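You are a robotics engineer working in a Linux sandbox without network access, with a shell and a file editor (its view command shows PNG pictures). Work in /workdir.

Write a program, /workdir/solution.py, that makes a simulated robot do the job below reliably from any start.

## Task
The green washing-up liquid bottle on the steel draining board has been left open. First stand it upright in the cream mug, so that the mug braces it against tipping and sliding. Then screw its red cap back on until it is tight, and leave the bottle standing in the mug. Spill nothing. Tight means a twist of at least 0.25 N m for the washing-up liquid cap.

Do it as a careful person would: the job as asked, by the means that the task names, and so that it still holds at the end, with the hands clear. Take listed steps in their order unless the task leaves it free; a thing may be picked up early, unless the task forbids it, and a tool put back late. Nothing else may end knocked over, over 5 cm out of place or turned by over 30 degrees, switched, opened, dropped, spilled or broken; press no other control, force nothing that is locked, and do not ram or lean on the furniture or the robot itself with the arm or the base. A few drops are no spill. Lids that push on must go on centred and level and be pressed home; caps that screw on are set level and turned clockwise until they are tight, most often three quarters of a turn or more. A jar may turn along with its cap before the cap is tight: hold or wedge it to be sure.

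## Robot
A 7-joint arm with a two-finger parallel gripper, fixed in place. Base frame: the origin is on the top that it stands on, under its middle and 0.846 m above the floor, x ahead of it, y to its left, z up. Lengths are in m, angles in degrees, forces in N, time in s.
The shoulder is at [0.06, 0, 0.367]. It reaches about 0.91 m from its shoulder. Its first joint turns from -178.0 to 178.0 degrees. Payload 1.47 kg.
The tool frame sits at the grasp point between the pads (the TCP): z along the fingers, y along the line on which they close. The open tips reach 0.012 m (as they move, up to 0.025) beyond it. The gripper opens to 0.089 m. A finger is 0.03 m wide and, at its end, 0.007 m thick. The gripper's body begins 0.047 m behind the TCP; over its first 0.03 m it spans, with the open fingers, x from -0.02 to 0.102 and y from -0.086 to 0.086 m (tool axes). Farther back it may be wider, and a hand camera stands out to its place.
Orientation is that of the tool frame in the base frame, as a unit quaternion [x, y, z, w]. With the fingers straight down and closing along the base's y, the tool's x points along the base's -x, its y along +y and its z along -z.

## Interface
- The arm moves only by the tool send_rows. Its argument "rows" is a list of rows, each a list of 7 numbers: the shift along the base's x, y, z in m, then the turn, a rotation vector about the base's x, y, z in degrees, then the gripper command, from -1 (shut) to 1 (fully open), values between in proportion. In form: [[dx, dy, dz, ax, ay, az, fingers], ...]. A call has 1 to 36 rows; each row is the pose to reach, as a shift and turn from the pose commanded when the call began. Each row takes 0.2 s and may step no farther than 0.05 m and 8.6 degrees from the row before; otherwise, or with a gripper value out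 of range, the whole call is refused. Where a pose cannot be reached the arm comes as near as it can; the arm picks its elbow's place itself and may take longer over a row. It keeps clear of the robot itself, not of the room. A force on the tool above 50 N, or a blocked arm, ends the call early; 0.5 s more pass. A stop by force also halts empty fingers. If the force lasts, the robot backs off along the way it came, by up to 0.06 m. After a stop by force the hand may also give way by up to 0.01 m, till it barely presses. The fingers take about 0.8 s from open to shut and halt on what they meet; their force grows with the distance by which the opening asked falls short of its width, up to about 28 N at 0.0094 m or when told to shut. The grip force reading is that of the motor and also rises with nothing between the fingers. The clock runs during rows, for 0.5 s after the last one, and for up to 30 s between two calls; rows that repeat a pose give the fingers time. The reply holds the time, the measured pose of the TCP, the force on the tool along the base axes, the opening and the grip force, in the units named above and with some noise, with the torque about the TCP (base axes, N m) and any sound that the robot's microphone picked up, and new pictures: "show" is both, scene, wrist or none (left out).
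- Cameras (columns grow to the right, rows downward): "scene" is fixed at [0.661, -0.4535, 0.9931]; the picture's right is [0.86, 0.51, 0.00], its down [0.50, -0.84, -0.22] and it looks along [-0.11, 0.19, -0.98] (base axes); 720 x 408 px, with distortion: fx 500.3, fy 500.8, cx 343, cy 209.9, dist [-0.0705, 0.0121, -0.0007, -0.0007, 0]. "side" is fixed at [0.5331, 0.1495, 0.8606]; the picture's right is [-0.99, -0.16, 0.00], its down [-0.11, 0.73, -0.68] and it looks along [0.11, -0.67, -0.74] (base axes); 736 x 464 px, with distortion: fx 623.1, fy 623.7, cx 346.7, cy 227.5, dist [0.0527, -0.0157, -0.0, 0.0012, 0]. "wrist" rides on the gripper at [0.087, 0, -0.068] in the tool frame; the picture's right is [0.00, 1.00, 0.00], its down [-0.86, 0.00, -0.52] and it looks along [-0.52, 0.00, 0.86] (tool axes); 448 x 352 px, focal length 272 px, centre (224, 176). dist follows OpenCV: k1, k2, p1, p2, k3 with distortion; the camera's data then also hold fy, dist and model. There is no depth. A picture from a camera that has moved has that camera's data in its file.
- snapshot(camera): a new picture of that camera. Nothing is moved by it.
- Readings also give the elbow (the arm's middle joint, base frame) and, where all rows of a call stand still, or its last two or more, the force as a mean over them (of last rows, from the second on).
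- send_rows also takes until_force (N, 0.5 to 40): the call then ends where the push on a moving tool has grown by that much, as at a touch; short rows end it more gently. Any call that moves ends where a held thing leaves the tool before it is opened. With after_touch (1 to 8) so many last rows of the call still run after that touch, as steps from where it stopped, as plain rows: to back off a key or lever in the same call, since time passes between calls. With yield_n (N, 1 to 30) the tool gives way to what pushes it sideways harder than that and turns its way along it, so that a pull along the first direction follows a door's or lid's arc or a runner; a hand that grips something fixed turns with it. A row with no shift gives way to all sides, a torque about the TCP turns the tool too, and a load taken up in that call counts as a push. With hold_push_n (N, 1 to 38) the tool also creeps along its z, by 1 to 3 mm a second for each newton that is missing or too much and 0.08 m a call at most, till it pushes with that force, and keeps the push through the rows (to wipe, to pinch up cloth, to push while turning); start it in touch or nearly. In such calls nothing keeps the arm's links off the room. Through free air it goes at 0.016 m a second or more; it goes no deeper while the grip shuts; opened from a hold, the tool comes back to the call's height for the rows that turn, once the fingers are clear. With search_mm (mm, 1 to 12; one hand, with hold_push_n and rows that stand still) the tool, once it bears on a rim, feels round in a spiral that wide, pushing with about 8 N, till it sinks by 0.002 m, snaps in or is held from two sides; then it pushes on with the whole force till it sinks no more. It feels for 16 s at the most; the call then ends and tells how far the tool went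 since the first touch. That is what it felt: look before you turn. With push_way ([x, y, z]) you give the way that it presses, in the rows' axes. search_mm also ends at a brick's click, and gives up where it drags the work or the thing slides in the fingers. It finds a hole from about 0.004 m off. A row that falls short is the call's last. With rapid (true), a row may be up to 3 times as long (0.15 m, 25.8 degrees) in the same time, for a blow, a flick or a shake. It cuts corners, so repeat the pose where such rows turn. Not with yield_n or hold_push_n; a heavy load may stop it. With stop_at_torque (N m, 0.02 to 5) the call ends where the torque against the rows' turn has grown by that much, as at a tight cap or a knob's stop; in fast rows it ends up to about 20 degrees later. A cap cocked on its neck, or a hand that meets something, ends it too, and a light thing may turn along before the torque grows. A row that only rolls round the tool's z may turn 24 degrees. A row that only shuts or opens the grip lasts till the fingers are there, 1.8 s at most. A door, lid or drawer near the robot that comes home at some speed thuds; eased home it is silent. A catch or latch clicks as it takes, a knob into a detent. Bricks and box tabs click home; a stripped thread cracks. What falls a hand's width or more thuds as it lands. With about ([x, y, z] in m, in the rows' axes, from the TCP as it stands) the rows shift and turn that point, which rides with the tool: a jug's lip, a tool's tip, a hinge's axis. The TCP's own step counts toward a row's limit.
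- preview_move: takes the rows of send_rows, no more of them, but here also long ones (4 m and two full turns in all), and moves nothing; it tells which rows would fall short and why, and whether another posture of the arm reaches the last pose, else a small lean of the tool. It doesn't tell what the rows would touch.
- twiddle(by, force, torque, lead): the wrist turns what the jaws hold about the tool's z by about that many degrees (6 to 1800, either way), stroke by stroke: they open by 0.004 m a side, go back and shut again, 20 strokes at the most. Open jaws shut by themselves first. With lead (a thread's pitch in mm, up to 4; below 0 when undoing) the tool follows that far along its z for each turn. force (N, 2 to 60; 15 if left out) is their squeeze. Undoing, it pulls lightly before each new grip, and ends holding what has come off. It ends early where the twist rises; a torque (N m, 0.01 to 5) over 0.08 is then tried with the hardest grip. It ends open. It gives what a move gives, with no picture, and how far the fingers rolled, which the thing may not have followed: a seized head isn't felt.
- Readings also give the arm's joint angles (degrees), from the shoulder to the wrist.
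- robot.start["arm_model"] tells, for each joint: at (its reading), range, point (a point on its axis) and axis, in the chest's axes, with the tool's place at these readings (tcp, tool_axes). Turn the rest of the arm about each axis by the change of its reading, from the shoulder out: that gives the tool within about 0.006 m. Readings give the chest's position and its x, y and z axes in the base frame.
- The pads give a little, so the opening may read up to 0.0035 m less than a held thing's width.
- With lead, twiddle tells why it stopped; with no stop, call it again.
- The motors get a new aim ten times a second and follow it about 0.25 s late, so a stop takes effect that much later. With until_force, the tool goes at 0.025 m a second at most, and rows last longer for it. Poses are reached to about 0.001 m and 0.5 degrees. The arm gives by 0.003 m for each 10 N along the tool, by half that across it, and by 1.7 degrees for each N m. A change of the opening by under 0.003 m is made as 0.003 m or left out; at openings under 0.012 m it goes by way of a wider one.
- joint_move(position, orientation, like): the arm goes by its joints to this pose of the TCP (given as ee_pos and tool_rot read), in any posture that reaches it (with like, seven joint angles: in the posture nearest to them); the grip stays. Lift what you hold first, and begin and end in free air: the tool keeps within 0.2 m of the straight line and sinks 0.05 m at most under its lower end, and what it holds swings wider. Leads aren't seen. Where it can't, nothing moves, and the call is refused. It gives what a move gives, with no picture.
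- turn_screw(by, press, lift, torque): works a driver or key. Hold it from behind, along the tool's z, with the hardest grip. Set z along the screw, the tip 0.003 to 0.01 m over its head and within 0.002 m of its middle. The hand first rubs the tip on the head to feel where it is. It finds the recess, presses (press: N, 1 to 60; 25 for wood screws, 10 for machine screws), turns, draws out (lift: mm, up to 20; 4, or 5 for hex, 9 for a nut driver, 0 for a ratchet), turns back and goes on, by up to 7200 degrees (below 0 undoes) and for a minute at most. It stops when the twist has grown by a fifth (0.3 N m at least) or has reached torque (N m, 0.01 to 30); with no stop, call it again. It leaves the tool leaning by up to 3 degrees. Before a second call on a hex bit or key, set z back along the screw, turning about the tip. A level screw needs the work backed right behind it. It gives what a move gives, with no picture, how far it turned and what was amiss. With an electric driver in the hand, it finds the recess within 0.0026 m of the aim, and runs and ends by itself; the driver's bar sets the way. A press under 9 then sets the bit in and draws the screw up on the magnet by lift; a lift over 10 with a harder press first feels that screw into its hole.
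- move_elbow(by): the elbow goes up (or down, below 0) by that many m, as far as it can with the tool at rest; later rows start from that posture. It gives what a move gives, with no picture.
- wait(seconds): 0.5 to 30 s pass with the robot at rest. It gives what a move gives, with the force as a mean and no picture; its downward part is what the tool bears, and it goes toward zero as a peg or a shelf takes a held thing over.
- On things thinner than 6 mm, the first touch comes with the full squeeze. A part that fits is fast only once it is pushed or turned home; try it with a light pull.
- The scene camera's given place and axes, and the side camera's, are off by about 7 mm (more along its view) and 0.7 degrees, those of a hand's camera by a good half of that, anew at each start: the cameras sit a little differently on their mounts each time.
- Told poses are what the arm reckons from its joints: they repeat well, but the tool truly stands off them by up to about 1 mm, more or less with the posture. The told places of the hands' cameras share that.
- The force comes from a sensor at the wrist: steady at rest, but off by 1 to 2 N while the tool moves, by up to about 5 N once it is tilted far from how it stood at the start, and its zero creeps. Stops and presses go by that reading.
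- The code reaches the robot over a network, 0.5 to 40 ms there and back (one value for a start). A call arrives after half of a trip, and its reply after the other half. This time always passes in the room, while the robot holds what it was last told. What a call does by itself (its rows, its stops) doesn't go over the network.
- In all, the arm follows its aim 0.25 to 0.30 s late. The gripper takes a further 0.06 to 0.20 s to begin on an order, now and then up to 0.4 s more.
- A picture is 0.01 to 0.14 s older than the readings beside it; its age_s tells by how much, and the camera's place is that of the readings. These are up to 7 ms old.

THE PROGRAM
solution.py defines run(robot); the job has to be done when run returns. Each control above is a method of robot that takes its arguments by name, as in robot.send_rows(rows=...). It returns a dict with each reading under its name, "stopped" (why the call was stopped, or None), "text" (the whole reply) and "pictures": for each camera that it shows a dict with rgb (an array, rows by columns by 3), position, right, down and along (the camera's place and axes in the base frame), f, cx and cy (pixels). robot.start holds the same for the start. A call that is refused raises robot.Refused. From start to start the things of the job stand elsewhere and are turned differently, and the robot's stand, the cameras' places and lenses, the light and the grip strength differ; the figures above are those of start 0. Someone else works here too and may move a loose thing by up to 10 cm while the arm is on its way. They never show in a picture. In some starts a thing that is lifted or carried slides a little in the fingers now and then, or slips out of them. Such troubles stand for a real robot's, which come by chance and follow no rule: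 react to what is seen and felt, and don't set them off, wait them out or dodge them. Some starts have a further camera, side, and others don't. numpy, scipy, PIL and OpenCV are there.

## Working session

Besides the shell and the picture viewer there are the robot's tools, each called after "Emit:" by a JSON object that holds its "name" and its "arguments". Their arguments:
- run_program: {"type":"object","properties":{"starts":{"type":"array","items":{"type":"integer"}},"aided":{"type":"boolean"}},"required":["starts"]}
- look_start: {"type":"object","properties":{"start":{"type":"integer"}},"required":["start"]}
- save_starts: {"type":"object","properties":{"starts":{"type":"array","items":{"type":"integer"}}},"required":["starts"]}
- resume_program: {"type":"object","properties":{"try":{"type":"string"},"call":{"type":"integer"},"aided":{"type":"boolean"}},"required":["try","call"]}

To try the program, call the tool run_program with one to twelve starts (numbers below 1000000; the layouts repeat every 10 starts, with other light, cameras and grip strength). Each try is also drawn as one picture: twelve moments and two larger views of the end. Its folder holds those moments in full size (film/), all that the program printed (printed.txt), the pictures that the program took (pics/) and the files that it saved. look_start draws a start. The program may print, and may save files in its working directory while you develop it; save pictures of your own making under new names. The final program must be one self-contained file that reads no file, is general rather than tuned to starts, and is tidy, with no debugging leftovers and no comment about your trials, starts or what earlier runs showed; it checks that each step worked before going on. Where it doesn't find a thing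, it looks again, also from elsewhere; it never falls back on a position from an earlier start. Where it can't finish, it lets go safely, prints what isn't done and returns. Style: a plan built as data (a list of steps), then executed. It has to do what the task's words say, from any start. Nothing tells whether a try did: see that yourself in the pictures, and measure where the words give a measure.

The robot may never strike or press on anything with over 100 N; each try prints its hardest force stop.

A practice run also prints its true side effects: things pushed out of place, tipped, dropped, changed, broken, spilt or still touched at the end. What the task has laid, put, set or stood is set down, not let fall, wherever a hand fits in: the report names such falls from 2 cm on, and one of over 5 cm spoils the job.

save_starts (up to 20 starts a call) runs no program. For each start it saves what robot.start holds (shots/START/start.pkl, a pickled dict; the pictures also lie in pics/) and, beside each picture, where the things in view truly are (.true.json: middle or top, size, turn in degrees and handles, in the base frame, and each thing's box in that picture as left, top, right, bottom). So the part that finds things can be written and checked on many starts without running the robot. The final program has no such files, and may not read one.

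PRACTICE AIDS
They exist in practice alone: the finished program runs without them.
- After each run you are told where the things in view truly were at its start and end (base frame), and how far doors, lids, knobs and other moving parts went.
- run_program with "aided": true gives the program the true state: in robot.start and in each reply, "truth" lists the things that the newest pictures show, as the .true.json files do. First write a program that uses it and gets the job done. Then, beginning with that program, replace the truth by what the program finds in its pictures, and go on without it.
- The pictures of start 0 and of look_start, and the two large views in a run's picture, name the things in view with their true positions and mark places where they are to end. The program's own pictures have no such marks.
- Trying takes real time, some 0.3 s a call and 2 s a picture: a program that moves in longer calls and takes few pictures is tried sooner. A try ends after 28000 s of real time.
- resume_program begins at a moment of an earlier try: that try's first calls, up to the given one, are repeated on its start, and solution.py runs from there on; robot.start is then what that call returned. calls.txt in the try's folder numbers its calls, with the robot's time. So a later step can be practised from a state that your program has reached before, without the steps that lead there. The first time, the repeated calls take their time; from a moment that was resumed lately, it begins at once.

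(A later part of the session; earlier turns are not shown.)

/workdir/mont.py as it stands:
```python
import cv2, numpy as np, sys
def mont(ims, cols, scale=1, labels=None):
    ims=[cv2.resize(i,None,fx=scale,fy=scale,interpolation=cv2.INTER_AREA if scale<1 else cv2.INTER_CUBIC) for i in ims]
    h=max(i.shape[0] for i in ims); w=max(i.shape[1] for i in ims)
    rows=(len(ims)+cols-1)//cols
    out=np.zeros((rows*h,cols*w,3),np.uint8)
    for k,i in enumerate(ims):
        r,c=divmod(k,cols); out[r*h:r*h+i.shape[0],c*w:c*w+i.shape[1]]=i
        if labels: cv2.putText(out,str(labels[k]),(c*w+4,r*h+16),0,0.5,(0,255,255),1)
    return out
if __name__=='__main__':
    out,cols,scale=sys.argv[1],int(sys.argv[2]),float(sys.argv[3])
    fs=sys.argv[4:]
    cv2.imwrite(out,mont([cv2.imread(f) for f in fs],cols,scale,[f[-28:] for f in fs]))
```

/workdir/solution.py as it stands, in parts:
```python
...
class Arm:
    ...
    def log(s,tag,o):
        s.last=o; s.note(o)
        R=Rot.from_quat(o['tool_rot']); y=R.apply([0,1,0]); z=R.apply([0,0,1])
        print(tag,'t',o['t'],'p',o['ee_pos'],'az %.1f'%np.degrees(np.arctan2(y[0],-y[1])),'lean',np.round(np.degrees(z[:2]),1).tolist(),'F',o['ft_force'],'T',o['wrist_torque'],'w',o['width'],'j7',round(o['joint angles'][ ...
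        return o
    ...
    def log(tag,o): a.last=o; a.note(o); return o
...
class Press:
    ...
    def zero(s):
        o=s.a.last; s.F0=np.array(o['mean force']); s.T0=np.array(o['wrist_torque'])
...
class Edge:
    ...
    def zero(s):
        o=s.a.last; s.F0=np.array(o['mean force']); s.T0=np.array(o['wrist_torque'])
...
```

```bash
mkdir -p /workdir/src && cd /workdir/src && cat > head.py <<'EOF'
"""Stand the washing-up liquid bottle in the mug and screw its cap on tight."""
from collections import Counter, namedtuple

import cv2
import numpy as np
from scipy import ndimage
from scipy.optimize import least_squares
from scipy.spatial.transform import Rotation

# The room and the things (m, base frame).
BOARD = 0.052
SHELF_WAY, SHELF_EDGE = np.array([0.707, -0.707]), 0.898
MUG_INNER, MUG_OUTER, MUG_HANDLE = 0.0355, 0.039, 0.078
MUG_FLOOR, MUG_RIM = BOARD + 0.007, BOARD + 0.095
CAP_RADIUS, CAP_HEIGHT = 0.015, 0.016
COLLAR_RADIUS = 0.015
BELLY_AXES = (0.031, 0.019)
FOOT_END = 0.022

# Heights on the bottle, above its foot.
BELLY, COLLAR, NECK_GRIP, THREAD, MOUTH, CAP_TOP = 0.108, 0.164, 0.163, 0.1735, 0.183, 0.186

# The robot. Points on the hand are given in the tool frame.
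SHOULDER = np.array([0.06, 0.0, 0.367])
CORNER = np.array([-0.0145, 0.0, 0.0255])
EDGE = np.array([0.0, -0.0045, 0.0255])
LENS = np.array([0.087, 0.0, -0.068])
FULLY_OPEN = 0.089
TRAVEL = MUG_FLOOR + CAP_TOP + 0.02
UP = np.array([0.0, 0.0, 1.0])

TIGHT = 0.30


class Failed(Exception):
    """A step's check has shown that it did not work."""


def level(azimuth):
    return np.array([np.cos(np.radians(azimuth)), np.sin(np.radians(azimuth)), 0.0])


def about(axis, degrees):
    return Rotation.from_rotvec(np.asarray(axis) / np.linalg.norm(axis) * degrees, degrees=True)


def at_height(place, z):
    return np.array([place[0], place[1], z])


def apart(a, b):
    return float(np.hypot(a[0] - b[0], a[1] - b[1]))


def bearing(place):
    """Azimuth of a place as seen from the shoulder."""
    return np.degrees(np.arctan2(place[1] - SHOULDER[1], place[0] - SHOULDER[0]))


def axis_gap(a, b):
    """Smallest turn that takes the undirected axis b to a."""
    return (a - b + 90) % 180 - 90


def attitude(azimuth, tilt):
    """Fingers down and leaning out along the azimuth, the hand camera on top."""
    return about(UP, azimuth) * about([0, 1, 0], -tilt) * about([1, 0, 0], 180)


def reachable(point, rot, at=CORNER):
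    """Whether the wrist stays within the stretch of the upper arm and forearm."""
    x, y, z = rot.inv().apply(SHOULDER - point) + at
    return np.hypot(np.hypot(x, y) - 0.076, z + 0.246) < 0.625


def clear_of_shelf(point, margin):
    """The nearest point that lies at least the margin in front of the shelf."""
    excess = max(0.0, point[:2] @ SHELF_WAY - SHELF_EDGE + margin)
    return point - excess * at_height(SHELF_WAY, 0)


EOF
cat > arm.py <<'EOF'
class Arm:
    """Moves a chosen point of the hand and keeps track of the commanded pose."""

    def __init__(self, robot):
        self.robot = robot
        self.reply = robot.start
        self.opening = FULLY_OPEN
        self.position, self.rot = self.measured(np.zeros(3))

    def measured(self, at=CORNER):
        rot = Rotation.from_quat(self.reply["tool_rot"])
        return np.array(self.reply["ee_pos"]) + rot.apply(at), rot

    def point(self, at=CORNER):
        return self.position + self.rot.apply(at)

    def force(self):
        return np.array(self.reply.get("mean force", self.reply["ft_force"]))

    def holds(self, narrowest, widest):
        return self.opening == 0 and narrowest < self.reply["width"] < widest

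    def follow(self, poses, at=CORNER, hold=0, **options):
        """One call through (point, rotation) poses; returns why it stopped, if it did."""
        rows = []
        for point, rot in poses + poses[-1:] * hold:
            shift = point - rot.apply(at) - self.position
            turn = (rot * self.rot.inv()).as_rotvec(degrees=True)
            rows.append([*shift.tolist(), *turn.tolist(), 2 * self.opening / FULLY_OPEN - 1])
        self.reply = self.robot.send_rows(rows=rows, **options)
        if self.reply["stopped"]:
            self.position, self.rot = self.measured(np.zeros(3))
        else:
            self.position, self.rot = point - rot.apply(at), rot
        return self.reply["stopped"]

    def move(self, point, rot=None, at=CORNER, step=0.03, turn=7.0, **options):
        """Straight move in rows of about the given step (m) and turn (degrees)."""
        start = self.point(at)
        swing = np.zeros(3) if rot is None else (rot * self.rot.inv()).as_rotvec(degrees=True)
        needed = max(np.linalg.norm(point - start) / step, np.linalg.norm(swing) / turn)
        count = int(np.clip(np.ceil(needed), 1, 33))
        poses = [(start + share * (point - start), Rotation.from_rotvec(share * swing, degrees=True) * self.rot)
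                 for share in np.arange(1, count + 1) / count]
        return self.follow(poses, at, **options)

    def rise_to(self, z, **options):
        return self.move(at_height(self.point(), z), **options)

    def feel_down(self, z, at=CORNER, force=3.0, step=0.002):
        """Lower towards a height until something is touched; returns whether it was."""
        return bool(self.move(at_height(self.point(at), z), at=at, step=step, until_force=force))

    def grip(self, opening, **options):
        self.opening = opening
        self.move(self.point(), hold=2, **options)

    def unwind(self, azimuth):
        """Take up a posture with the hand camera outward and the wrist mid-range."""
        place = SHOULDER + 0.45 * level(azimuth) + 0.01 * UP
        self.move(place, at=np.zeros(3))
        rot = attitude(azimuth, 20)
        self.reply = self.robot.joint_move(position=place.tolist(), orientation=rot.as_quat().tolist(),
                                           like=[float(azimuth), 0, 0, 120, 0, 40, 0])
        self.position, self.rot = self.measured(np.zeros(3)) if self.reply["stopped"] else (place, rot)


class Press:
    """Bears down with a point of the hand, making up for how the arm gives under the load."""

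    STIFFNESS = 1000.0
    OUTWARD_GIVE = 0.27

    def __init__(self, arm, at):
        """To be made with the hand at rest in free air, where the wrist sensor is zeroed."""
        self.arm, self.at = arm, at
        self.zero = arm.force(), np.array(arm.reply["wrist_torque"])
        self.begin()

    def begin(self):
        self.point, self.rot = self.arm.point(self.at), self.arm.rot
        self.lead, self.lean = np.zeros(3), Rotation.identity()

    def load(self):
        """Force, and torque about the pressing point."""
        force = self.arm.force() - self.zero[0]
        torque = np.array(self.arm.reply["wrist_torque"]) - self.zero[1]
        return force, torque - np.cross(self.rot.apply(self.at), force)

    def pose(self):
        return self.point + self.lead, self.lean * self.rot

    def add_push(self, newtons):
        way = -UP - self.OUTWARD_GIVE * level(bearing(self.point))
        self.lead = self.lead + way * newtons / self.STIFFNESS

    def trim(self, push, gain=0.7):
        """Correct the command by what the last reading lacked in place, attitude and push."""
        point, rot = self.arm.measured(self.at)
        self.lead = self.lead + gain * at_height(self.point - point, 0)
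        self.lean = Rotation.from_rotvec(gain * (self.rot * rot.inv()).as_rotvec()) * self.lean
        self.add_push(push - self.load()[0][2])

    def go(self, hold=2, **options):
        return self.arm.move(*self.pose(), at=self.at, step=0.004, hold=hold, **options)

    def relax(self):
        self.lead, self.lean = np.zeros(3), Rotation.identity()
        self.go(hold=1)


EOF
cat > job.py <<'EOF'
def hand_outline():
    """Points on the half-open fingers, the gripper's body and the camera (tool frame)."""
    boxes = [((-0.016, 0.016), 0.035, (-0.01, 0.026)), ((-0.02, 0.02), 0.07, (-0.075, -0.01)),
             ((-0.042, 0.042), 0.06, (-0.28, -0.075)), ((0.04, 0.125), 0.025, (-0.12, -0.055))]
    return np.array([(x, y, z) for xs, half, zs in boxes for x in np.linspace(*xs, 4)
                     for y in np.linspace(-half, half, 7) for z in np.linspace(*zs, 7)])


def choose_attitude(point, tilts, posts, along=None):
    """Azimuth and tilt for a grip: in reach, clear of (place, radius, top) posts, near an axis."""
    outline, best = hand_outline() - CORNER, None
    for tilt in tilts:
        for swing in range(-75, 76, 5):
            azimuth = bearing(point) + swing
            rot = attitude(azimuth, tilt)
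            if not (reachable(point, rot) and reachable(at_height(point, TRAVEL), rot)):
                continue
            hand = point + rot.apply(outline)
            cost = 0.1 * abs(swing) + 0.5 * tilts.index(tilt) * 15
            if along is not None:
                cost += 0.5 * abs(axis_gap(along, azimuth))
            for place, radius, top in posts:
                gaps = np.maximum(np.linalg.norm(hand[:, :2] - place, axis=1) - radius, hand[:, 2] - top)
                cost += 4000 * max(0.0, 0.02 - gaps.min())
            if best is None or cost < best[0]:
                best = cost, azimuth, tilt
    if best is None:
        raise Failed("it is out of reach")
    return best[1:]


class Job:
    """The steps of the job, and what is known so far about the things."""

    STROKE = 84.0
    NECK_WIDTHS = (0.010, 0.028)
    CAP_WIDTHS = (0.026, 0.033)

    def __init__(self, robot):
        self.robot, self.arm, self.eyes = robot, Arm(robot), Eyes(robot)
        self.mug = self.bottle = self.cap = self.heading = None
        self.cap_tilt = self.cap_hold = self.press = None

    def work_tilt(self):
        """The least tilt at which a whole stroke over the mug is in reach."""
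        for tilt in (30, 38, 45, 52):
            if reachable(at_height(self.mug, MUG_FLOOR + THREAD), attitude(bearing(self.mug) + self.STROKE / 2, tilt)):
                return tilt
        return 60

    def view(self, place, swing=0.0, tilt=30, short=0.0, height=TRAVEL, step=0.03):
        """Bring the hand camera over a place, as far as reach and shelf allow, and take a picture."""
        rot, outward = attitude(bearing(place) + swing, tilt), level(bearing(place))
        lens = at_height(place, height + rot.apply(LENS - CORNER)[2]) - short * outward
        lens = clear_of_shelf(lens, 0.06)
        while not reachable(lens, rot, LENS):
            lens = lens - 0.01 * outward
        if self.arm.point()[2] < height - 0.005:
            self.arm.rise_to(height, step=0.02)
        self.arm.move(lens, rot, LENS, step=step, hold=1, show="wrist")
        return self.eyes.wrist(self.arm.reply)

    def survey(self):
        self.arm.unwind(-25)
        self.mug, self.bottle, self.cap = self.eyes.survey(self.view(np.array([0.62, -0.3]), height=0.33))

    def calibrate(self):
        for swing, short, height in ((55, 0, TRAVEL), (0, 0.06, TRAVEL + 0.05), (-55, 0, TRAVEL)):
            self.mug = self.eyes.mug(self.view(self.mug, swing, short=short, height=height), self.mug)

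    def pick_bottle(self):
        arm = self.arm
        for _ in range(3):
            before = self.bottle
            self.bottle, self.heading = self.eyes.bottle(self.view(self.bottle), self.bottle, BOARD)
            if apart(before, self.bottle) < 0.02:
                break
        grip = at_height(self.bottle, BOARD + NECK_GRIP)
        tilts = [tilt for tilt in (30, 45, 60) if reachable(at_height(self.mug, grip[2]), attitude(bearing(self.mug), tilt))]
        azimuth, self.bottle_tilt = choose_attitude(grip, tilts, [], self.heading)
        arm.opening = 0.055
        arm.move(clear_of_shelf(at_height(grip, TRAVEL - 0.015), 0.06), attitude(azimuth, self.bottle_tilt))
        arm.opening = 0.04
        arm.move(grip, step=0.012, hold=1, show="wrist")
        if apart(self.eyes.bottle(self.eyes.wrist(arm.reply), self.bottle, BOARD)[0], grip) > 0.006:
            raise Failed("the bottle is not between the fingers")
        empty = arm.force()[2]
        arm.grip(0)
        arm.rise_to(grip[2] + 0.025, step=0.008, hold=2, show="wrist")
        if not arm.holds(*self.NECK_WIDTHS):
            raise Failed("the bottle is not in the hand")
        arm.move(clear_of_shelf(arm.point(), 0.11), step=0.015)

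    def place_bottle(self):
        arm = self.arm
        carry = MUG_RIM + NECK_GRIP + 0.025
        picture = self.view(self.mug, tilt=self.bottle_tilt, short=0.085, height=carry, step=0.02)
        self.mug = self.eyes.mug(picture, self.mug)
        arm.move(at_height(self.mug, carry), step=0.02, hold=1, show="wrist")
        if not arm.holds(*self.NECK_WIDTHS):
            raise Failed("the bottle has left the hand")
        arm.feel_down(MUG_FLOOR + NECK_GRIP - 0.008, step=0.005)
        if abs(arm.point()[2] - MUG_FLOOR - NECK_GRIP) > 0.015:
            raise Failed("the bottle did not reach the mug's floor")
        arm.grip(0.05)
        arm.opening = FULLY_OPEN
        self.look_in_mug()

    def look_in_mug(self):
        picture = self.view(self.mug)
        self.mug = self.eyes.mug(picture, self.mug)
        self.bottle, self.heading = self.eyes.bottle(picture, self.mug, MUG_FLOOR)

    def pick_cap(self):
        arm = self.arm
        self.cap = self.eyes.cap(self.view(self.cap), self.cap)
        posts = [(self.mug, MUG_OUTER, MUG_RIM), (self.mug, MUG_HANDLE - 0.015, MUG_RIM - 0.01),
                 (self.bottle, BELLY_AXES[0], MUG_FLOOR + MOUTH)]
        tilts = [tilt for tilt in (30, 38, 45, 52, 60) if tilt >= self.work_tilt()]
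        azimuth, self.cap_tilt = choose_attitude(at_height(self.cap, BOARD + 0.003), tilts, posts)
        arm.opening = 0.05
        arm.move(at_height(self.cap, TRAVEL), attitude(azimuth, self.cap_tilt))
        arm.rise_to(BOARD + 0.035, hold=1, show="wrist")
        self.cap = self.eyes.cap(self.eyes.wrist(arm.reply), self.cap)
        if apart(self.cap, arm.point()) > 0.01:
            raise Failed("the cap is not under the hand")
        arm.move(at_height(self.cap, BOARD + 0.003), step=0.008, hold=1, show="wrist")
        arm.grip(0)
        arm.rise_to(TRAVEL, step=0.02, hold=1, show="wrist")
        if not arm.holds(*self.CAP_WIDTHS):
            raise Failed("the cap is not in the hand")

    def set_cap(self):
        arm = self.arm
        picture = self.view(self.bottle, tilt=self.cap_tilt, short=0.003 * (self.cap_tilt - 28))
        self.bottle = self.eyes.bottle(picture, self.bottle, MUG_FLOOR)[0]
        rot = attitude(bearing(self.bottle) + self.STROKE / 2, self.cap_tilt)
        self.cap_hold = CORNER + rot.inv().apply(-0.003 * UP)
        arm.move(at_height(self.bottle, TRAVEL - 0.005), rot, self.cap_hold, step=0.015)
        arm.move(at_height(self.bottle, MUG_FLOOR + MOUTH + 0.004), rot, self.cap_hold, step=0.008, hold=2, show="wrist")
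        if not arm.holds(*self.CAP_WIDTHS):
            raise Failed("the cap has left the hand")
        self.press = Press(arm, self.cap_hold)
        arm.feel_down(MUG_FLOOR + THREAD - 0.008, self.cap_hold, step=0.001)
        print("cap touch", arm.point(self.cap_hold)[2] - MUG_FLOOR)
        if arm.point(self.cap_hold)[2] > MUG_FLOOR + THREAD + 0.005:
            raise Failed("the cap did not go over the neck")

    def screw_cap(self):
        arm, press = self.arm, self.press
        start = attitude(bearing(self.bottle) + self.STROKE / 2, self.cap_tilt)
        for stroke in range(8):
            press.begin()
            press.trim(15, gain=0)
            press.go()
            press.trim(15)
            press.rot = about(UP, -self.STROKE) * start
            press.go(hold=0, show="wrist")
            twist = press.load()[1][2]
            print("stroke", press.load(), arm.measured(press.at)[0][2] - MUG_FLOOR)
            press.point[2] = arm.measured(press.at)[0][2] + 0.001
            press.relax()
            arm.grip(0.044)
            if twist > 0.045:
                arm.opening = FULLY_OPEN
                return
            arm.move(press.point, start, press.at, turn=8)
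            arm.grip(0)
        raise Failed("the cap did not seat")

    def line_up(self):
        arm, tilt = self.arm, self.work_tilt()
        for _ in range(3):
            self.look_in_mug()
            wanted = bearing(self.mug) + 35
            goal = self.mug - 0.001 * level(wanted)[:2]
            turn = axis_gap(wanted, self.heading)
            if abs(turn) < 8 and apart(goal, self.bottle) < 0.002:
                return
            grip = at_height(self.bottle, MUG_FLOOR + CAP_TOP - 0.013)
            arm.opening = 0.046
            arm.move(at_height(grip, TRAVEL), attitude(bearing(self.mug) - turn / 2, tilt))
            arm.move(grip, step=0.01, hold=1)
            arm.grip(0)
            arm.rise_to(grip[2] + 0.004, hold=2)
            arm.move(at_height(goal, grip[2] + 0.004), attitude(bearing(self.mug) + turn / 2, tilt), step=0.004, hold=1)
            arm.feel_down(grip[2] - 0.004, force=2, step=0.001)
            arm.grip(0.046)
            arm.opening = FULLY_OPEN
        raise Failed("the bottle does not stand as it should")

    def tighten(self):
        arm = self.arm
        azimuth = bearing(self.mug) + axis_gap(self.heading, bearing(self.mug))
        inward = -level(azimuth)
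        heel = at_height(self.bottle, MUG_FLOOR) + FOOT_END * inward
        rot = attitude(azimuth, self.work_tilt()) * about([0, 0, 1], -90)
        arm.opening = 0
        arm.move(at_height(self.bottle, TRAVEL + 0.005), rot, EDGE, turn=8)
        arm.move(at_height(self.bottle, MUG_FLOOR + CAP_TOP + 0.006), rot, EDGE, step=0.01, hold=2)
        press = Press(arm, EDGE)
        if not arm.feel_down(MUG_FLOOR + CAP_TOP - 0.008, EDGE, force=2, step=0.001):
            raise Failed("the cap is not under the fingertips")
        press.point[2] = arm.point(EDGE)[2]
        press.trim(10, gain=0)
        press.go()
        press.trim(15)
        press.point += 0.012 * inward
        axis = CAP_TOP * UP + 0.012 * inward
        press.go()
        for push in (26, 28):
            press.trim(push)
            press.go()
        for turn in [14] + [4] * 10:
            press.trim(28)
            swing = about(UP, -turn)
            press.point, press.rot, axis = heel + swing.apply(press.point - heel), swing * press.rot, swing.apply(axis)
            press.go()
            print("swing", press.lead.round(4), [v.round(2) for v in press.load()])
            if press.load()[1][2] > 0.05:
                break
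        press.trim(28)
        poses = []
        for more in (5, 4, 0):
            press.add_push(more)
            poses.append(press.pose())
        for turn in (20, 20, 0):
            press.rot = about(axis, -turn) * press.rot
            poses.append(press.pose())
        for more in (-5, -5):
            press.add_push(more)
            poses.append(press.pose())
        stopped = arm.follow(poses, EDGE, rapid=True, stop_at_torque=float(TIGHT), show="wrist")
        print("burst", stopped)
        if not stopped:
            press.relax()
        arm.move(arm.point(EDGE) - at_height(axis, 0), at=EDGE, step=0.003)
        arm.move(at_height(arm.point(EDGE), TRAVEL + 0.005), at=EDGE, step=0.004, show="wrist")

    def withdraw(self):
        self.look_in_mug()
        self.arm.opening = FULLY_OPEN
        self.view(self.mug, short=0.15, height=TRAVEL + 0.05)


Step = namedtuple("Step", "aim action resume_at")

PLAN = [
    Step("find the bottle, the mug and the cap", Job.survey, Job.survey),
    Step("calibrate the hand camera on the mug's rim", Job.calibrate, Job.calibrate),
    Step("pick up the bottle", Job.pick_bottle, Job.pick_bottle),
    Step("stand the bottle in the mug", Job.place_bottle, Job.pick_bottle),
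    Step("pick up the cap", Job.pick_cap, Job.pick_cap),
    Step("set the cap on the neck", Job.set_cap, Job.pick_cap),
    Step("screw the cap down", Job.screw_cap, Job.pick_cap),
    Step("line the bottle up in the mug", Job.line_up, Job.line_up),
    Step("tighten the cap", Job.tighten, Job.line_up),
    Step("take the hand away", Job.withdraw, Job.withdraw),
]


def run(robot):
    job = Job(robot)
    for step in PLAN:
        print("STEP", step.aim)
        for attempt in range(2):
            try:
                step.action(job)
                break
            except Failed as reason:
                print("FAILED", reason)
                if step.action != step.resume_at or attempt:
                    return
                job.arm.grip(0.05)
EOF
cat > aided_eyes.py <<'EOF'
class Eyes:
    def __init__(s,robot): s.r=robot
    def wrist(s,reply): return None
    def xy(s,n): x=s.r.truth[n]; return np.array(x.get('centre',x.get('top'))[:2])
    def survey(s,p): return s.mug(p,0),s.bottle(p,0,0)[0],s.cap(p,0)
    def mug(s,p,near): return s.xy('china mug')
    def cap(s,p,near): return s.xy('washing-up liquid cap')
    def bottle(s,p,near,z): return s.xy('washing-up liquid bottle'),s.r.truth['washing-up liquid bottle']['yaw']


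EOF
cat > dbg.py <<'EOF'


import pickle, sys, traceback
class Spy:
    def __init__(s,robot):
        s.r=robot; s.start=robot.start; s.Refused=robot.Refused; s.truth={}; s.log=[]; s.note('start',robot.start,{})
    def note(s,name,o,k):
        t=o.get('truth') or []; t=t['things'] if isinstance(t,dict) else t
        now={x['name']:x for x in t}; s.truth.update(now)
        who=[f.name for f in traceback.extract_stack() if hasattr(Job,f.name) and f.name!='__init__']
        s.log.append(dict(name=name,who=who,o={a:b for a,b in o.items() if a not in('truth','arm_model')},truth=now,k={a:b for a,b in k.items() if a!='rows'}))
    def __getattr__(s,name):
        def f(**k):
            o=getattr(s.r,name)(**k); s.note(name,o,k); return o
        return f
_run=run
def run(robot):
    spy=Spy(robot)
    try: _run(spy)
    finally: pickle.dump(spy.log,open('log.pkl','wb'))
EOF
cd .. && cat src/head.py src/aided_eyes.py src/arm.py src/job.py src/dbg.py > solution.py && python3 -c "import solution"
cat > show.py <<'EOF'
import pickle,sys,glob,numpy as np
from scipy.spatial.transform import Rotation as Rot
def load(n):
    return pickle.load(open(glob.glob(f'/workdir/runs/{int(n):03d}_*/**/log.pkl',recursive=True)[0],'rb'))
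def tt(t):
    out=[]
    for k,n in (('B','washing-up liquid bottle'),('M','china mug'),('C','washing-up liquid cap')):
        x=t.get(n)
        if x: out.append('%s %s %s%s'%(k,','.join(str(round(v*1000)) for v in x.get('centre',x.get('top'))),round(x.get('yaw',0)),' t%s'%x['tilt'] if x.get('tilt') else ''))
    return ' | '.join(out)
if __name__=='__main__':
    L=load(sys.argv[1]); lo,hi=(int(sys.argv[2]),int(sys.argv[3])) if len(sys.argv)>2 else (0,999)
    for i,e in enumerate(L):
        o=e['o']
        if not lo<=i<=hi or 'ee_pos' not in o: continue
        c=np.array(o['ee_pos'])+Rot.from_quat(o['tool_rot']).apply([-0.0145,0,0.0255])
        print(i,'%.0f'%o['t'],(e['who'] or [''])[0][:8],','.join('%.0f'%v for v in c*1000),'F%.1f'%o['ft_force'][2],'w%.1f'%(o['width']*1000),'*' if o.get('pictures') else '',tt(e['truth']),(o['stopped'] or '')[15:50],'OOR' if 'out of reach' in o['text'] else '')
EOF
```

```text
(no output)
```

Emit:
{"name": "run_program", "arguments": {"starts": [5], "aided": true}}

```text
start 5: the program ran to its end; ended at 167 s after 78 calls; force stops 0; side effects: dish soap/cap is still touched; picture: runs/031_start5/film.png
truly, at the start (base frame, m): washing-up liquid bottle middle [0.66, -0.39, 0.143], turned 26.0 degrees; china mug top [0.824, -0.17, 0.059], turned -44.0 degrees; washing-up liquid cap middle [0.629, -0.332, 0.06], turned 135.0 degrees
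truly, at the end (base frame, m): washing-up liquid bottle middle [0.824, -0.168, 0.15], turned -82.0 degrees; washing-up liquid cap middle [0.824, -0.168, 0.237], turned -117.0 degrees; mug middle [0.837, -0.183, 0.099], turned -44.0 degrees; cold tap spout middle [1.196, -0.156, 0.273], turned to 0.0 degrees (shut 0.0, open 60.0); cold tap lever middle [1.194, -0.248, 0.109], turned to -0.0 degrees (shut 0.0, open 60.0)
truly, parts that move: cold tap spout turns from 0 (shut) to 60 (open) degrees: 0 at the start, 0 to 0 on the way, 0 at the end; cold tap lever turns from 0 (shut) to 60 (open) degrees: -0 at the start, -0 to -0 on the way, -0 at the end; pedal bin lid turns from 0 (shut) to 75 (open) degrees: -0 at the start, -0 to -0 on the way, -0 at the end
STEP find the bottle, the mug and the cap
STEP calibrate the hand camera on the mug's rim
STEP pick up the bottle
STEP stand the bottle in the mug
STEP pick up the cap
STEP set the cap on the neck
cap touch 0.1739609666357786
STEP screw the cap down
stroke (array([-2.1 ,  1.35, 12.96]), array([-0.0281575 , -0.18506398, -0.00604895])) 0.17232423559881496
stroke (array([-1.8 ,  0.55, 13.26]), array([-0.19149709, -0.12471265, -0.01510579])) 0.17221232312423282
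stroke (array([-1.4 ,  1.55, 12.86]), array([-0.00490954, -0.18289734, -0.02897998])) 0.17191677984648862
stroke (array([-1.7 , -1.35, 14.46]), array([-0.01648322, -0.1185308 ,  0.02926431])) 0.1720232814759901
stroke (array([-2.2 , -0.85, 15.36]), array([-0.00936395, -0.1223067 ,  0.01976163])) 0.17221346979627428
stroke (array([-3.7 , -0.25, 14.96]), array([-0.20996786,  0.03866802,  0.01348836])) 0.17232215552995106
stroke (array([-1.6 , -1.05, 14.26]), array([-0.07678517, -0.14582528,  0.00817161])) 0.17292328147599012
stroke (array([-2.7 , -1.05, 15.86]), array([-0.11122081, -0.10707583,  0.02199711])) 0.17322217531449655
FAILED the cap did not seat
```

```bash
cd /workdir && python3 show.py 31 0 58; python3 mont.py v/m.png 5 0.8 $(ls runs/031_start5/pics/*wrist.png | head -20)
```

```text
0 0  368,-298,381 F0.0 w88.8 * B 660,-390,143 26 | M 824,-170,59 -44 | C 629,-332,60 135  
1 2 survey 483,-190,352 F-0.2 w88.8  B 660,-390,143 26 | M 824,-170,59 -44 | C 629,-332,60 135  
2 6 survey 464,-188,348 F0.5 w88.8  B 660,-390,143 26 | M 824,-170,59 -44 | C 629,-332,60 135  
3 8 survey 584,-281,330 F0.4 w88.8 * B 660,-390,143 26 | M 824,-170,59 -44 | C 629,-332,60 135  
4 10 calibrat 774,-194,264 F0.5 w88.8 * B 660,-390,143 26 | M 824,-170,59 -44 | C 629,-332,60 135  
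5 12 calibrat 774,-193,313 F-0.4 w88.8  B 660,-390,143 26 | M 824,-170,59 -44 | C 629,-332,60 135  
6 14 calibrat 725,-148,315 F0.3 w88.8 * B 660,-390,143 26 | M 824,-170,59 -44 | C 629,-332,60 135  
7 16 calibrat 789,-128,265 F0.0 w88.8 * B 660,-390,143 26 | M 824,-170,59 -44 | C 629,-332,60 135  
8 19 pick_bot 626,-367,265 F0.3 w88.8 * B 660,-390,143 26 | M 824,-170,59 -44 | C 629,-332,60 135  
9 22 pick_bot 660,-390,250 F0.2 w54.7  B 660,-390,143 26 | M 824,-170,59 -44 | C 629,-332,60 135  
10 23 pick_bot 660,-390,215 F0.5 w40.0 * B 660,-390,143 26 | M 824,-170,59 -44 | C 629,-332,60 135  
11 24 pick_bot 660,-390,215 F0.5 w16.1  B 660,-390,143 26 | M 824,-170,59 -44 | C 629,-332,60 135  
12 26 pick_bot 660,-390,240 F-0.3 w16.1 * B 660,-390,168 26 | M 824,-170,59 -44 | C 629,-332,60 135  
13 27 pick_bot 660,-390,240 F-0.3 w16.1  B 660,-390,168 26 | M 824,-170,59 -44 | C 629,-332,60 135  
14 28 place_bo 660,-390,334 F-0.5 w16.1  B 660,-390,262 26 | M 824,-170,59 -44 | C 629,-332,60 135  
15 32 place_bo 701,-142,335 F-0.2 w14.7 * B 702,-142,260 -18 | M 824,-170,59 -44 | C 629,-332,60 135  
16 34 place_bo 824,-170,334 F-0.2 w14.7 * B 825,-170,260 -18 | M 824,-170,59 -44 | C 629,-332,60 135  
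17 39 place_bo 824,-170,225 F0.6 w14.7  B 825,-170,150 -18 t1 | M 824,-170,59 -44 | C 629,-332,60 135 25: the force on the tool changed b 
18 41 place_bo 824,-170,225 F0.5 w50.4  B 824,-169,150 -18 | M 824,-170,59 -44 | C 629,-332,60 135  
19 42 place_bo 824,-170,265 F-0.3 w88.8  B 824,-169,150 -18 | M 824,-170,59 -44 | C 629,-332,60 135  
20 43 place_bo 783,-161,265 F0.9 w88.8 * B 824,-169,150 -18 | M 824,-170,59 -44 | C 629,-332,60 135  
21 46 pick_cap 593,-311,265 F0.5 w88.8 * B 824,-169,150 -18 | M 824,-170,59 -44 | C 629,-332,60 135  
22 47 pick_cap 629,-332,265 F1.2 w49.9  B 824,-169,150 -18 | M 824,-170,59 -44 | C 629,-332,60 135  
23 49 pick_cap 629,-332,86 F0.7 w49.9 * B 824,-169,150 -18 | M 824,-170,59 -44 | C 629,-332,60 135  
24 50 pick_cap 629,-332,55 F0.2 w49.9 * B 824,-169,150 -18 | M 824,-170,59 -44 | C 629,-332,60 135  
25 52 pick_cap 628,-332,55 F0.3 w29.7  B 824,-169,150 -18 | M 824,-170,59 -44 | C 630,-332,60 135  
26 55 pick_cap 629,-332,265 F0.6 w29.7 * B 824,-169,150 -18 | M 824,-170,59 -44 | C 630,-332,270 135  
27 57 set_cap 772,-157,265 F0.5 w29.7 * B 824,-169,150 -18 | M 824,-170,59 -44 | C 773,-157,269 153  
28 59 set_cap 824,-169,263 F0.8 w29.7  B 824,-169,150 -18 | M 824,-170,59 -44 | C 825,-168,268 -165  
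29 60 set_cap 824,-169,249 F0.6 w29.7 * B 824,-169,150 -18 | M 824,-170,59 -44 | C 825,-168,253 -166  
30 64 set_cap 824,-169,236 F1.4 w29.7  B 824,-168,150 -17 | M 824,-170,59 -44 | C 825,-168,240 -166 18: the force on the tool changed b 
31 66 screw_ca 823,-169,236 F14.3 w29.7  B 824,-168,150 -17 | M 824,-170,59 -44 | C 824,-168,240 -165  
32 69 screw_ca 824,-168,234 F13.5 w29.7 * B 824,-168,150 -18 | M 824,-170,59 -44 | C 824,-168,239 111  
33 71 screw_ca 824,-169,236 F-0.5 w29.7  B 823,-168,151 -18 t1 | M 824,-170,59 -44 | C 824,-169,240 111 t1  
34 73 screw_ca 824,-169,235 F0.7 w43.7  B 823,-167,150 -18 | M 824,-170,59 -44 | C 823,-167,239 111  
35 76 screw_ca 824,-168,235 F0.5 w43.7  B 823,-167,150 -18 | M 824,-170,59 -44 | C 823,-167,239 111  
36 78 screw_ca 823,-169,235 F0.6 w29.2  B 823,-168,150 -18 | M 824,-170,59 -44 | C 823,-169,239 111 t1  
37 79 screw_ca 823,-168,236 F14.6 w29.2  B 822,-168,150 -19 | M 824,-170,59 -44 | C 822,-168,239 111  
38 82 screw_ca 823,-168,234 F13.8 w29.2 * B 823,-167,150 -21 | M 824,-170,59 -44 | C 823,-168,238 27  
39 84 screw_ca 823,-169,235 F0.5 w29.2  B 823,-167,151 -21 t1 | M 824,-170,59 -44 | C 823,-168,239 27 t1  
40 86 screw_ca 823,-169,235 F0.3 w44.4  B 823,-165,150 -21 | M 824,-170,59 -44 | C 823,-165,238 27  
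41 89 screw_ca 824,-169,236 F0.8 w44.4  B 823,-165,150 -21 | M 824,-170,59 -44 | C 823,-165,238 27  
42 90 screw_ca 824,-169,235 F0.8 w29.2  B 824,-167,150 -21 t1 | M 824,-170,59 -44 | C 824,-168,239 27 t1  
43 92 screw_ca 823,-168,235 F15.0 w29.2  B 823,-166,150 -21 t1 | M 824,-170,59 -44 | C 823,-167,238 27 t1  
44 95 screw_ca 824,-168,234 F13.4 w29.2 * B 825,-166,150 -26 t1 | M 824,-170,59 -44 | C 824,-168,238 -57 t1  
45 97 screw_ca 823,-169,234 F0.7 w29.2  B 824,-167,151 -26 t1 | M 824,-170,59 -44 | C 824,-169,238 -57 t1  
46 98 screw_ca 823,-169,235 F0.3 w43.7  B 823,-166,150 -26 | M 824,-170,59 -44 | C 823,-166,237 -57  
47 101 screw_ca 824,-168,235 F1.0 w43.7  B 823,-166,150 -26 | M 824,-170,59 -44 | C 823,-166,237 -57  
48 103 screw_ca 824,-168,235 F0.7 w29.7  B 824,-167,151 -26 t1 | M 824,-170,59 -44 | C 824,-168,238 -57 t1  
49 105 screw_ca 823,-168,234 F13.4 w29.7  B 824,-166,150 -27 | M 824,-170,59 -44 | C 824,-167,238 -58 t1  
50 108 screw_ca 822,-171,234 F15.0 w29.7 * B 823,-171,150 -107 | M 824,-170,59 -44 | C 823,-171,237 -141  
51 110 screw_ca 824,-169,235 F0.9 w29.7  B 824,-168,152 -108 | M 824,-170,59 -44 | C 824,-169,239 -142  
52 112 screw_ca 824,-168,235 F0.7 w43.7  B 824,-168,150 -108 | M 824,-170,59 -44 | C 824,-168,237 -141  
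53 116 screw_ca 825,-169,235 F0.8 w43.7  B 824,-168,150 -108 | M 824,-170,59 -44 | C 824,-168,237 -141  
54 117 screw_ca 824,-169,235 F1.1 w29.7  B 824,-168,150 -108 | M 824,-170,59 -44 | C 825,-168,237 -141  
55 119 screw_ca 823,-169,235 F13.5 w29.7  B 824,-168,150 -108 | M 824,-170,59 -44 | C 823,-168,237 -142  
56 122 screw_ca 822,-170,234 F15.9 w29.7 * B 823,-170,150 169 | M 824,-170,59 -44 | C 823,-170,237 135  
57 124 screw_ca 823,-169,234 F0.4 w29.7  B 824,-168,150 169 | M 824,-170,59 -44 | C 824,-169,238 135  
58 125 screw_ca 823,-169,235 F0.1 w43.7  B 823,-167,150 169 | M 824,-170,59 -44 | C 823,-167,237 135  
```

View /workdir/v/m.png

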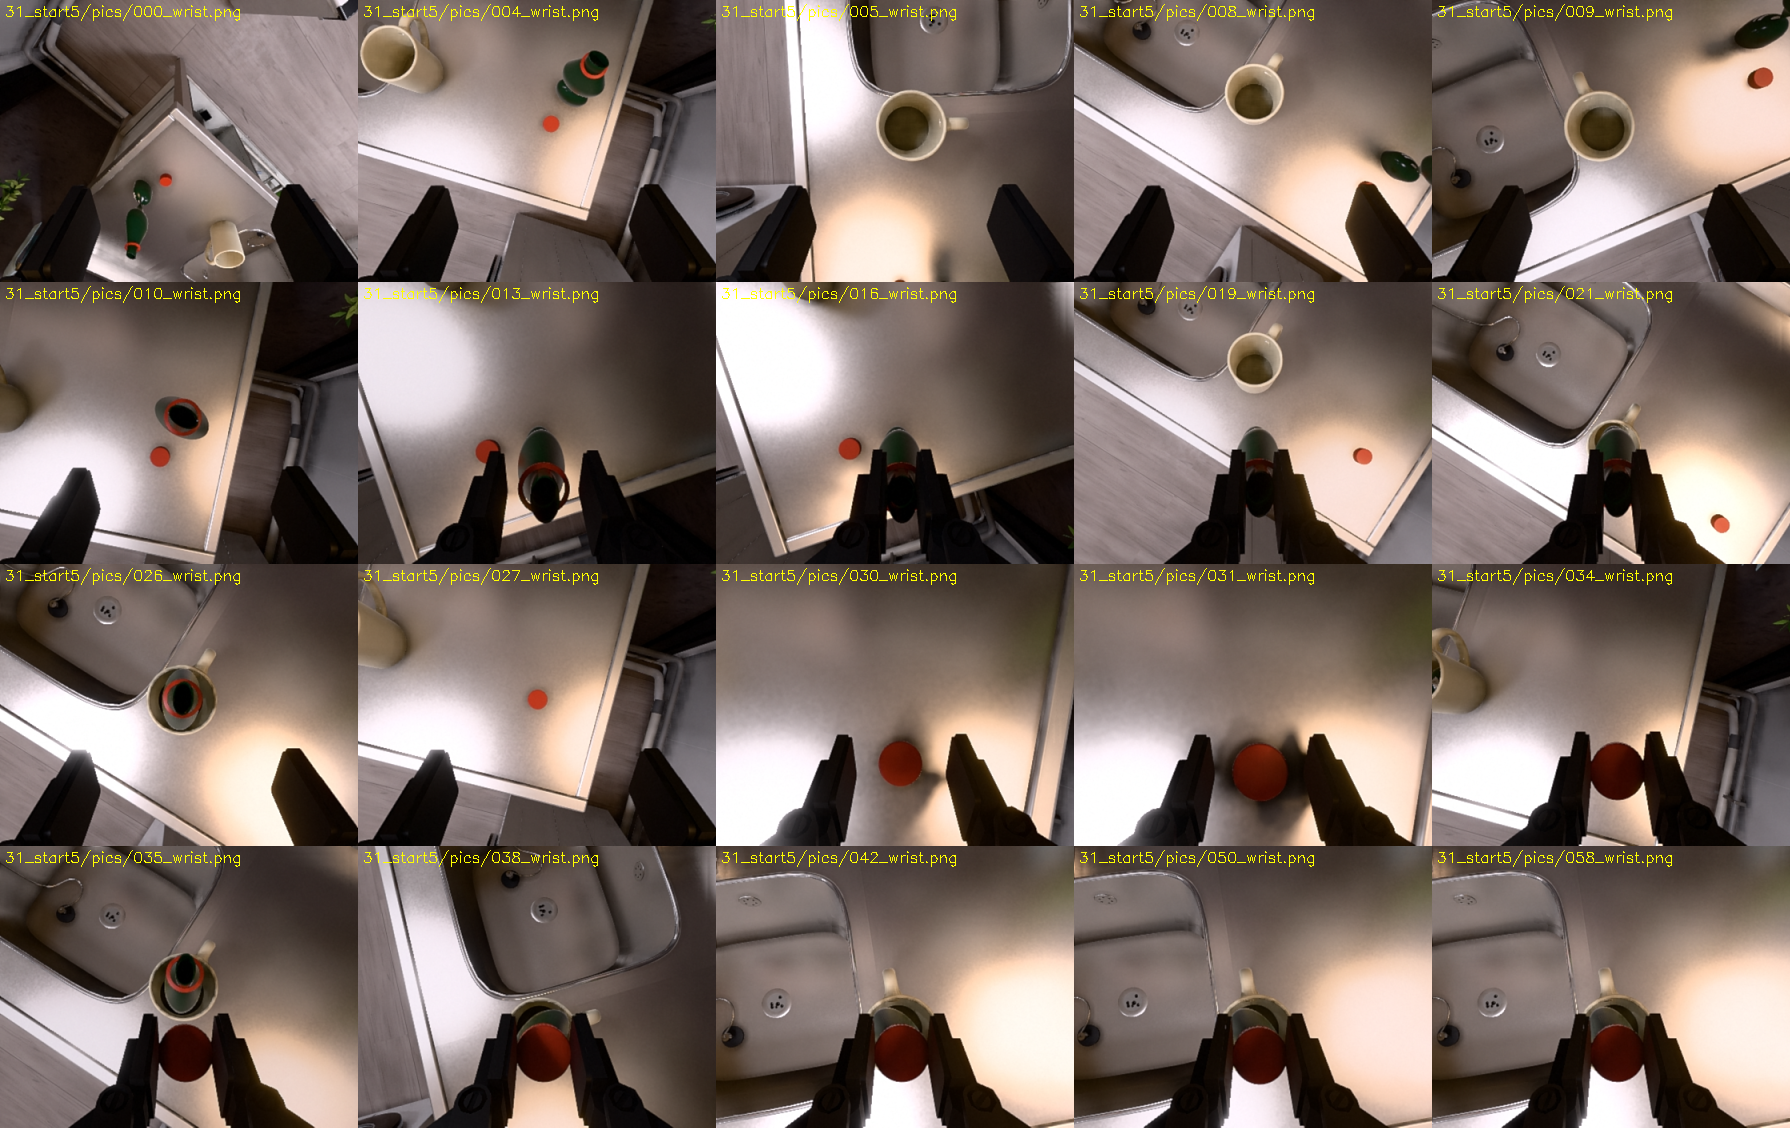

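```bash
cd /workdir && python3 - <<'EOF'
import re
s=open('src/arm.py').read()
s=s.replace('''        self.zero = arm.force(), np.array(arm.reply["wrist_torque"])
''','''        self.zero = arm.rot.inv().apply([arm.force(), arm.reply["wrist_torque"]])
''').replace('''        force = self.arm.force() - self.zero[0]
        torque = np.array(self.arm.reply["wrist_torque"]) - self.zero[1]
''','''        force, torque = [self.arm.force(), self.arm.reply["wrist_torque"]] - self.rot.apply(self.zero)
''').replace('''    def trim(self, push, gain=0.7):
        """Correct the command by what the last reading lacked in place, attitude and push."""
        point, rot = self.arm.measured(self.at)
        self.lead = self.lead + gain * at_height(self.point - point, 0)
        self.lean = Rotation.from_rotvec(gain * (self.rot * rot.inv()).as_rotvec()) * self.lean
        self.add_push(push - self.load()[0][2])
''','''    def trim(self, push, gain=0.7, give=0.0):
        """Correct the command by what the last reading lacked in place, attitude and push.

        With give, the hand also yields by that share to what pushes it sideways.
        """
        (point, rot), force = self.arm.measured(self.at), self.load()[0]
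        self.lead = self.lead + at_height(gain * (self.point - point) + give * force / self.STIFFNESS, 0)
        self.lean = Rotation.from_rotvec(gain * (self.rot * rot.inv()).as_rotvec()) * self.lean
        self.add_push(push - force[2])
''')
open('src/arm.py','w').write(s)
s=open('src/job.py').read()
a=s.index('    def screw_cap'); b=s.index('    def line_up')
s=s[:a]+'''    def grip_cap(self, azimuth):
        """Take hold of the cap where it sits on the bottle; returns the place of the grip."""
        arm, grip = self.arm, at_height(self.bottle, MUG_FLOOR + CAP_TOP - 0.012)
        arm.opening = 0.046
        arm.move(at_height(grip, TRAVEL), attitude(azimuth, self.work_tilt()))
        arm.move(grip, step=0.01, hold=2)
        self.press = Press(arm, CORNER)
        arm.grip(0)
        return grip

    def screw_cap(self):
        arm = self.arm
        for stroke in range(8):
            press = self.press
            press.begin()
            press.trim(14, gain=0)
            press.go()
            for _ in range(2):
                press.trim(14, give=0.7)
                press.rot = about(UP, -self.STROKE / 2) * press.rot
                press.go()
            press.point[2] = arm.measured(press.at)[0][2] + 0.0005
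            press.relax()
            arm.grip(0.046)
            arm.opening = FULLY_OPEN
            before = self.heading
            self.look_in_mug()
            if axis_gap(before - self.STROKE / 2, self.heading) > 0:
                return
            self.grip_cap(bearing(self.bottle) + self.STROKE / 2)
        raise Failed("the cap did not seat")

'''+s[b:]
s=s.replace('''            grip = at_height(self.bottle, MUG_FLOOR + CAP_TOP - 0.013)
            arm.opening = 0.046
            arm.move(at_height(grip, TRAVEL), attitude(bearing(self.mug) - turn / 2, tilt))
            arm.move(grip, step=0.01, hold=1)
            arm.grip(0)
''','''            grip = self.grip_cap(bearing(self.mug) - turn / 2)
''').replace('''            print("swing", press.lead.round(4), [v.round(2) for v in press.load()])
''','').replace('''        print("STEP", step.aim)
''','').replace('print("FAILED", reason)','print("FAILED", step.aim, reason)').replace('''        print("cap touch", arm.point(self.cap_hold)[2] - MUG_FLOOR)
''','').replace('print("burst", stopped)','print("burst", (stopped or "")[:40])').replace("> MUG_FLOOR + THREAD + 0.005","> MUG_FLOOR + THREAD + 0.015")
open('src/job.py','w').write(s)
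EOF
cat src/head.py src/aided_eyes.py src/arm.py src/job.py src/dbg.py > solution.py && python3 -c "import solution"
cat > summ.py <<'EOF'
from show import *
def wrap(a,m=360): return (a+m/2)%m-m/2
BN,MN,CN='washing-up liquid bottle','china mug','washing-up liquid cap'
def pos(x): return np.array(x.get('centre',x.get('top')))
def summ(n):
    L=load(n); last={}; ev=[]; turned=None; prev=None; rel={}; m0=None; marks={}
    for i,e in enumerate(L):
        o=e['o']; t=e['truth']; who=(e['who'] or [''])[0]
        if 'ee_pos' not in o: continue
        R=Rot.from_quat(o['tool_rot']); p=np.array(o['ee_pos']); held=o['grip_force']>8 and o['width']>0.005
        for k,nm in (('B',BN),('M',MN),('C',CN)):
            if nm not in t: continue
            x=pos(t[nm]); near=np.linalg.norm(x-p)<(0.13 if k=='B' else 0.05) and k!='M' and (k=='C')==(o['width']>0.027 or 'cap' in who)
            if held and near and who in('pick_bottle','place_bottle','pick_cap','set_cap'):
                r=R.inv().apply(x-p)
                if k in rel and np.linalg.norm(r-rel[k])>0.0025: ev.append(f"{i}:{k} slid {np.round(R.apply(r-rel[k])*1000).astype(int).tolist()} t{t[nm].get('tilt',0)}")
                rel[k]=r
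            elif k in rel:
                del rel[k]
                if o['width']<0.01: ev.append(f"{i}:{k} DROPPED from z{last[k][2]:.3f} to {np.round(x*1000).astype(int).tolist()} t{t[nm].get('tilt',0)}")
            elif k in last and np.linalg.norm(x-last[k])>0.018: ev.append(f"{i}:{who[:8]} {k} moved {np.round((x-last[k])*1000).astype(int).tolist()} t{t[nm].get('tilt',0)}")
            last[k]=x
        if 'mug' in t or MN in t:
            y=(t.get(MN) or t['mug'])['yaw']; m0=y if m0 is None else m0; dm=wrap(y-m0)
        if BN in t and CN in t:
            cb=t[CN]['yaw']-t[BN]['yaw']
            if who=='set_cap': turned=0
            elif turned is not None and prev is not None: turned-=wrap(cb-prev); marks[who[:5]]=turned
            prev=cb
        if BN in t: bt=t[BN].get('tilt')
        if 'out of reach' in o['text']: ev.append(f'{i}:OOR')
    name=glob.glob(f'/workdir/runs/{int(n):03d}_*')[0].split('/')[-1]
    print(name,'calls',len(L),'turned',marks,'mugturn',dm,'btilt',bt,'off',np.round((last['B']-last['M'])*1000).astype(int).tolist(),'; '.join(ev))
if __name__=='__main__':
    for n in range(int(sys.argv[1]),int(sys.argv[-1])+1): summ(n)
EOF
```

```text
(no output)
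```

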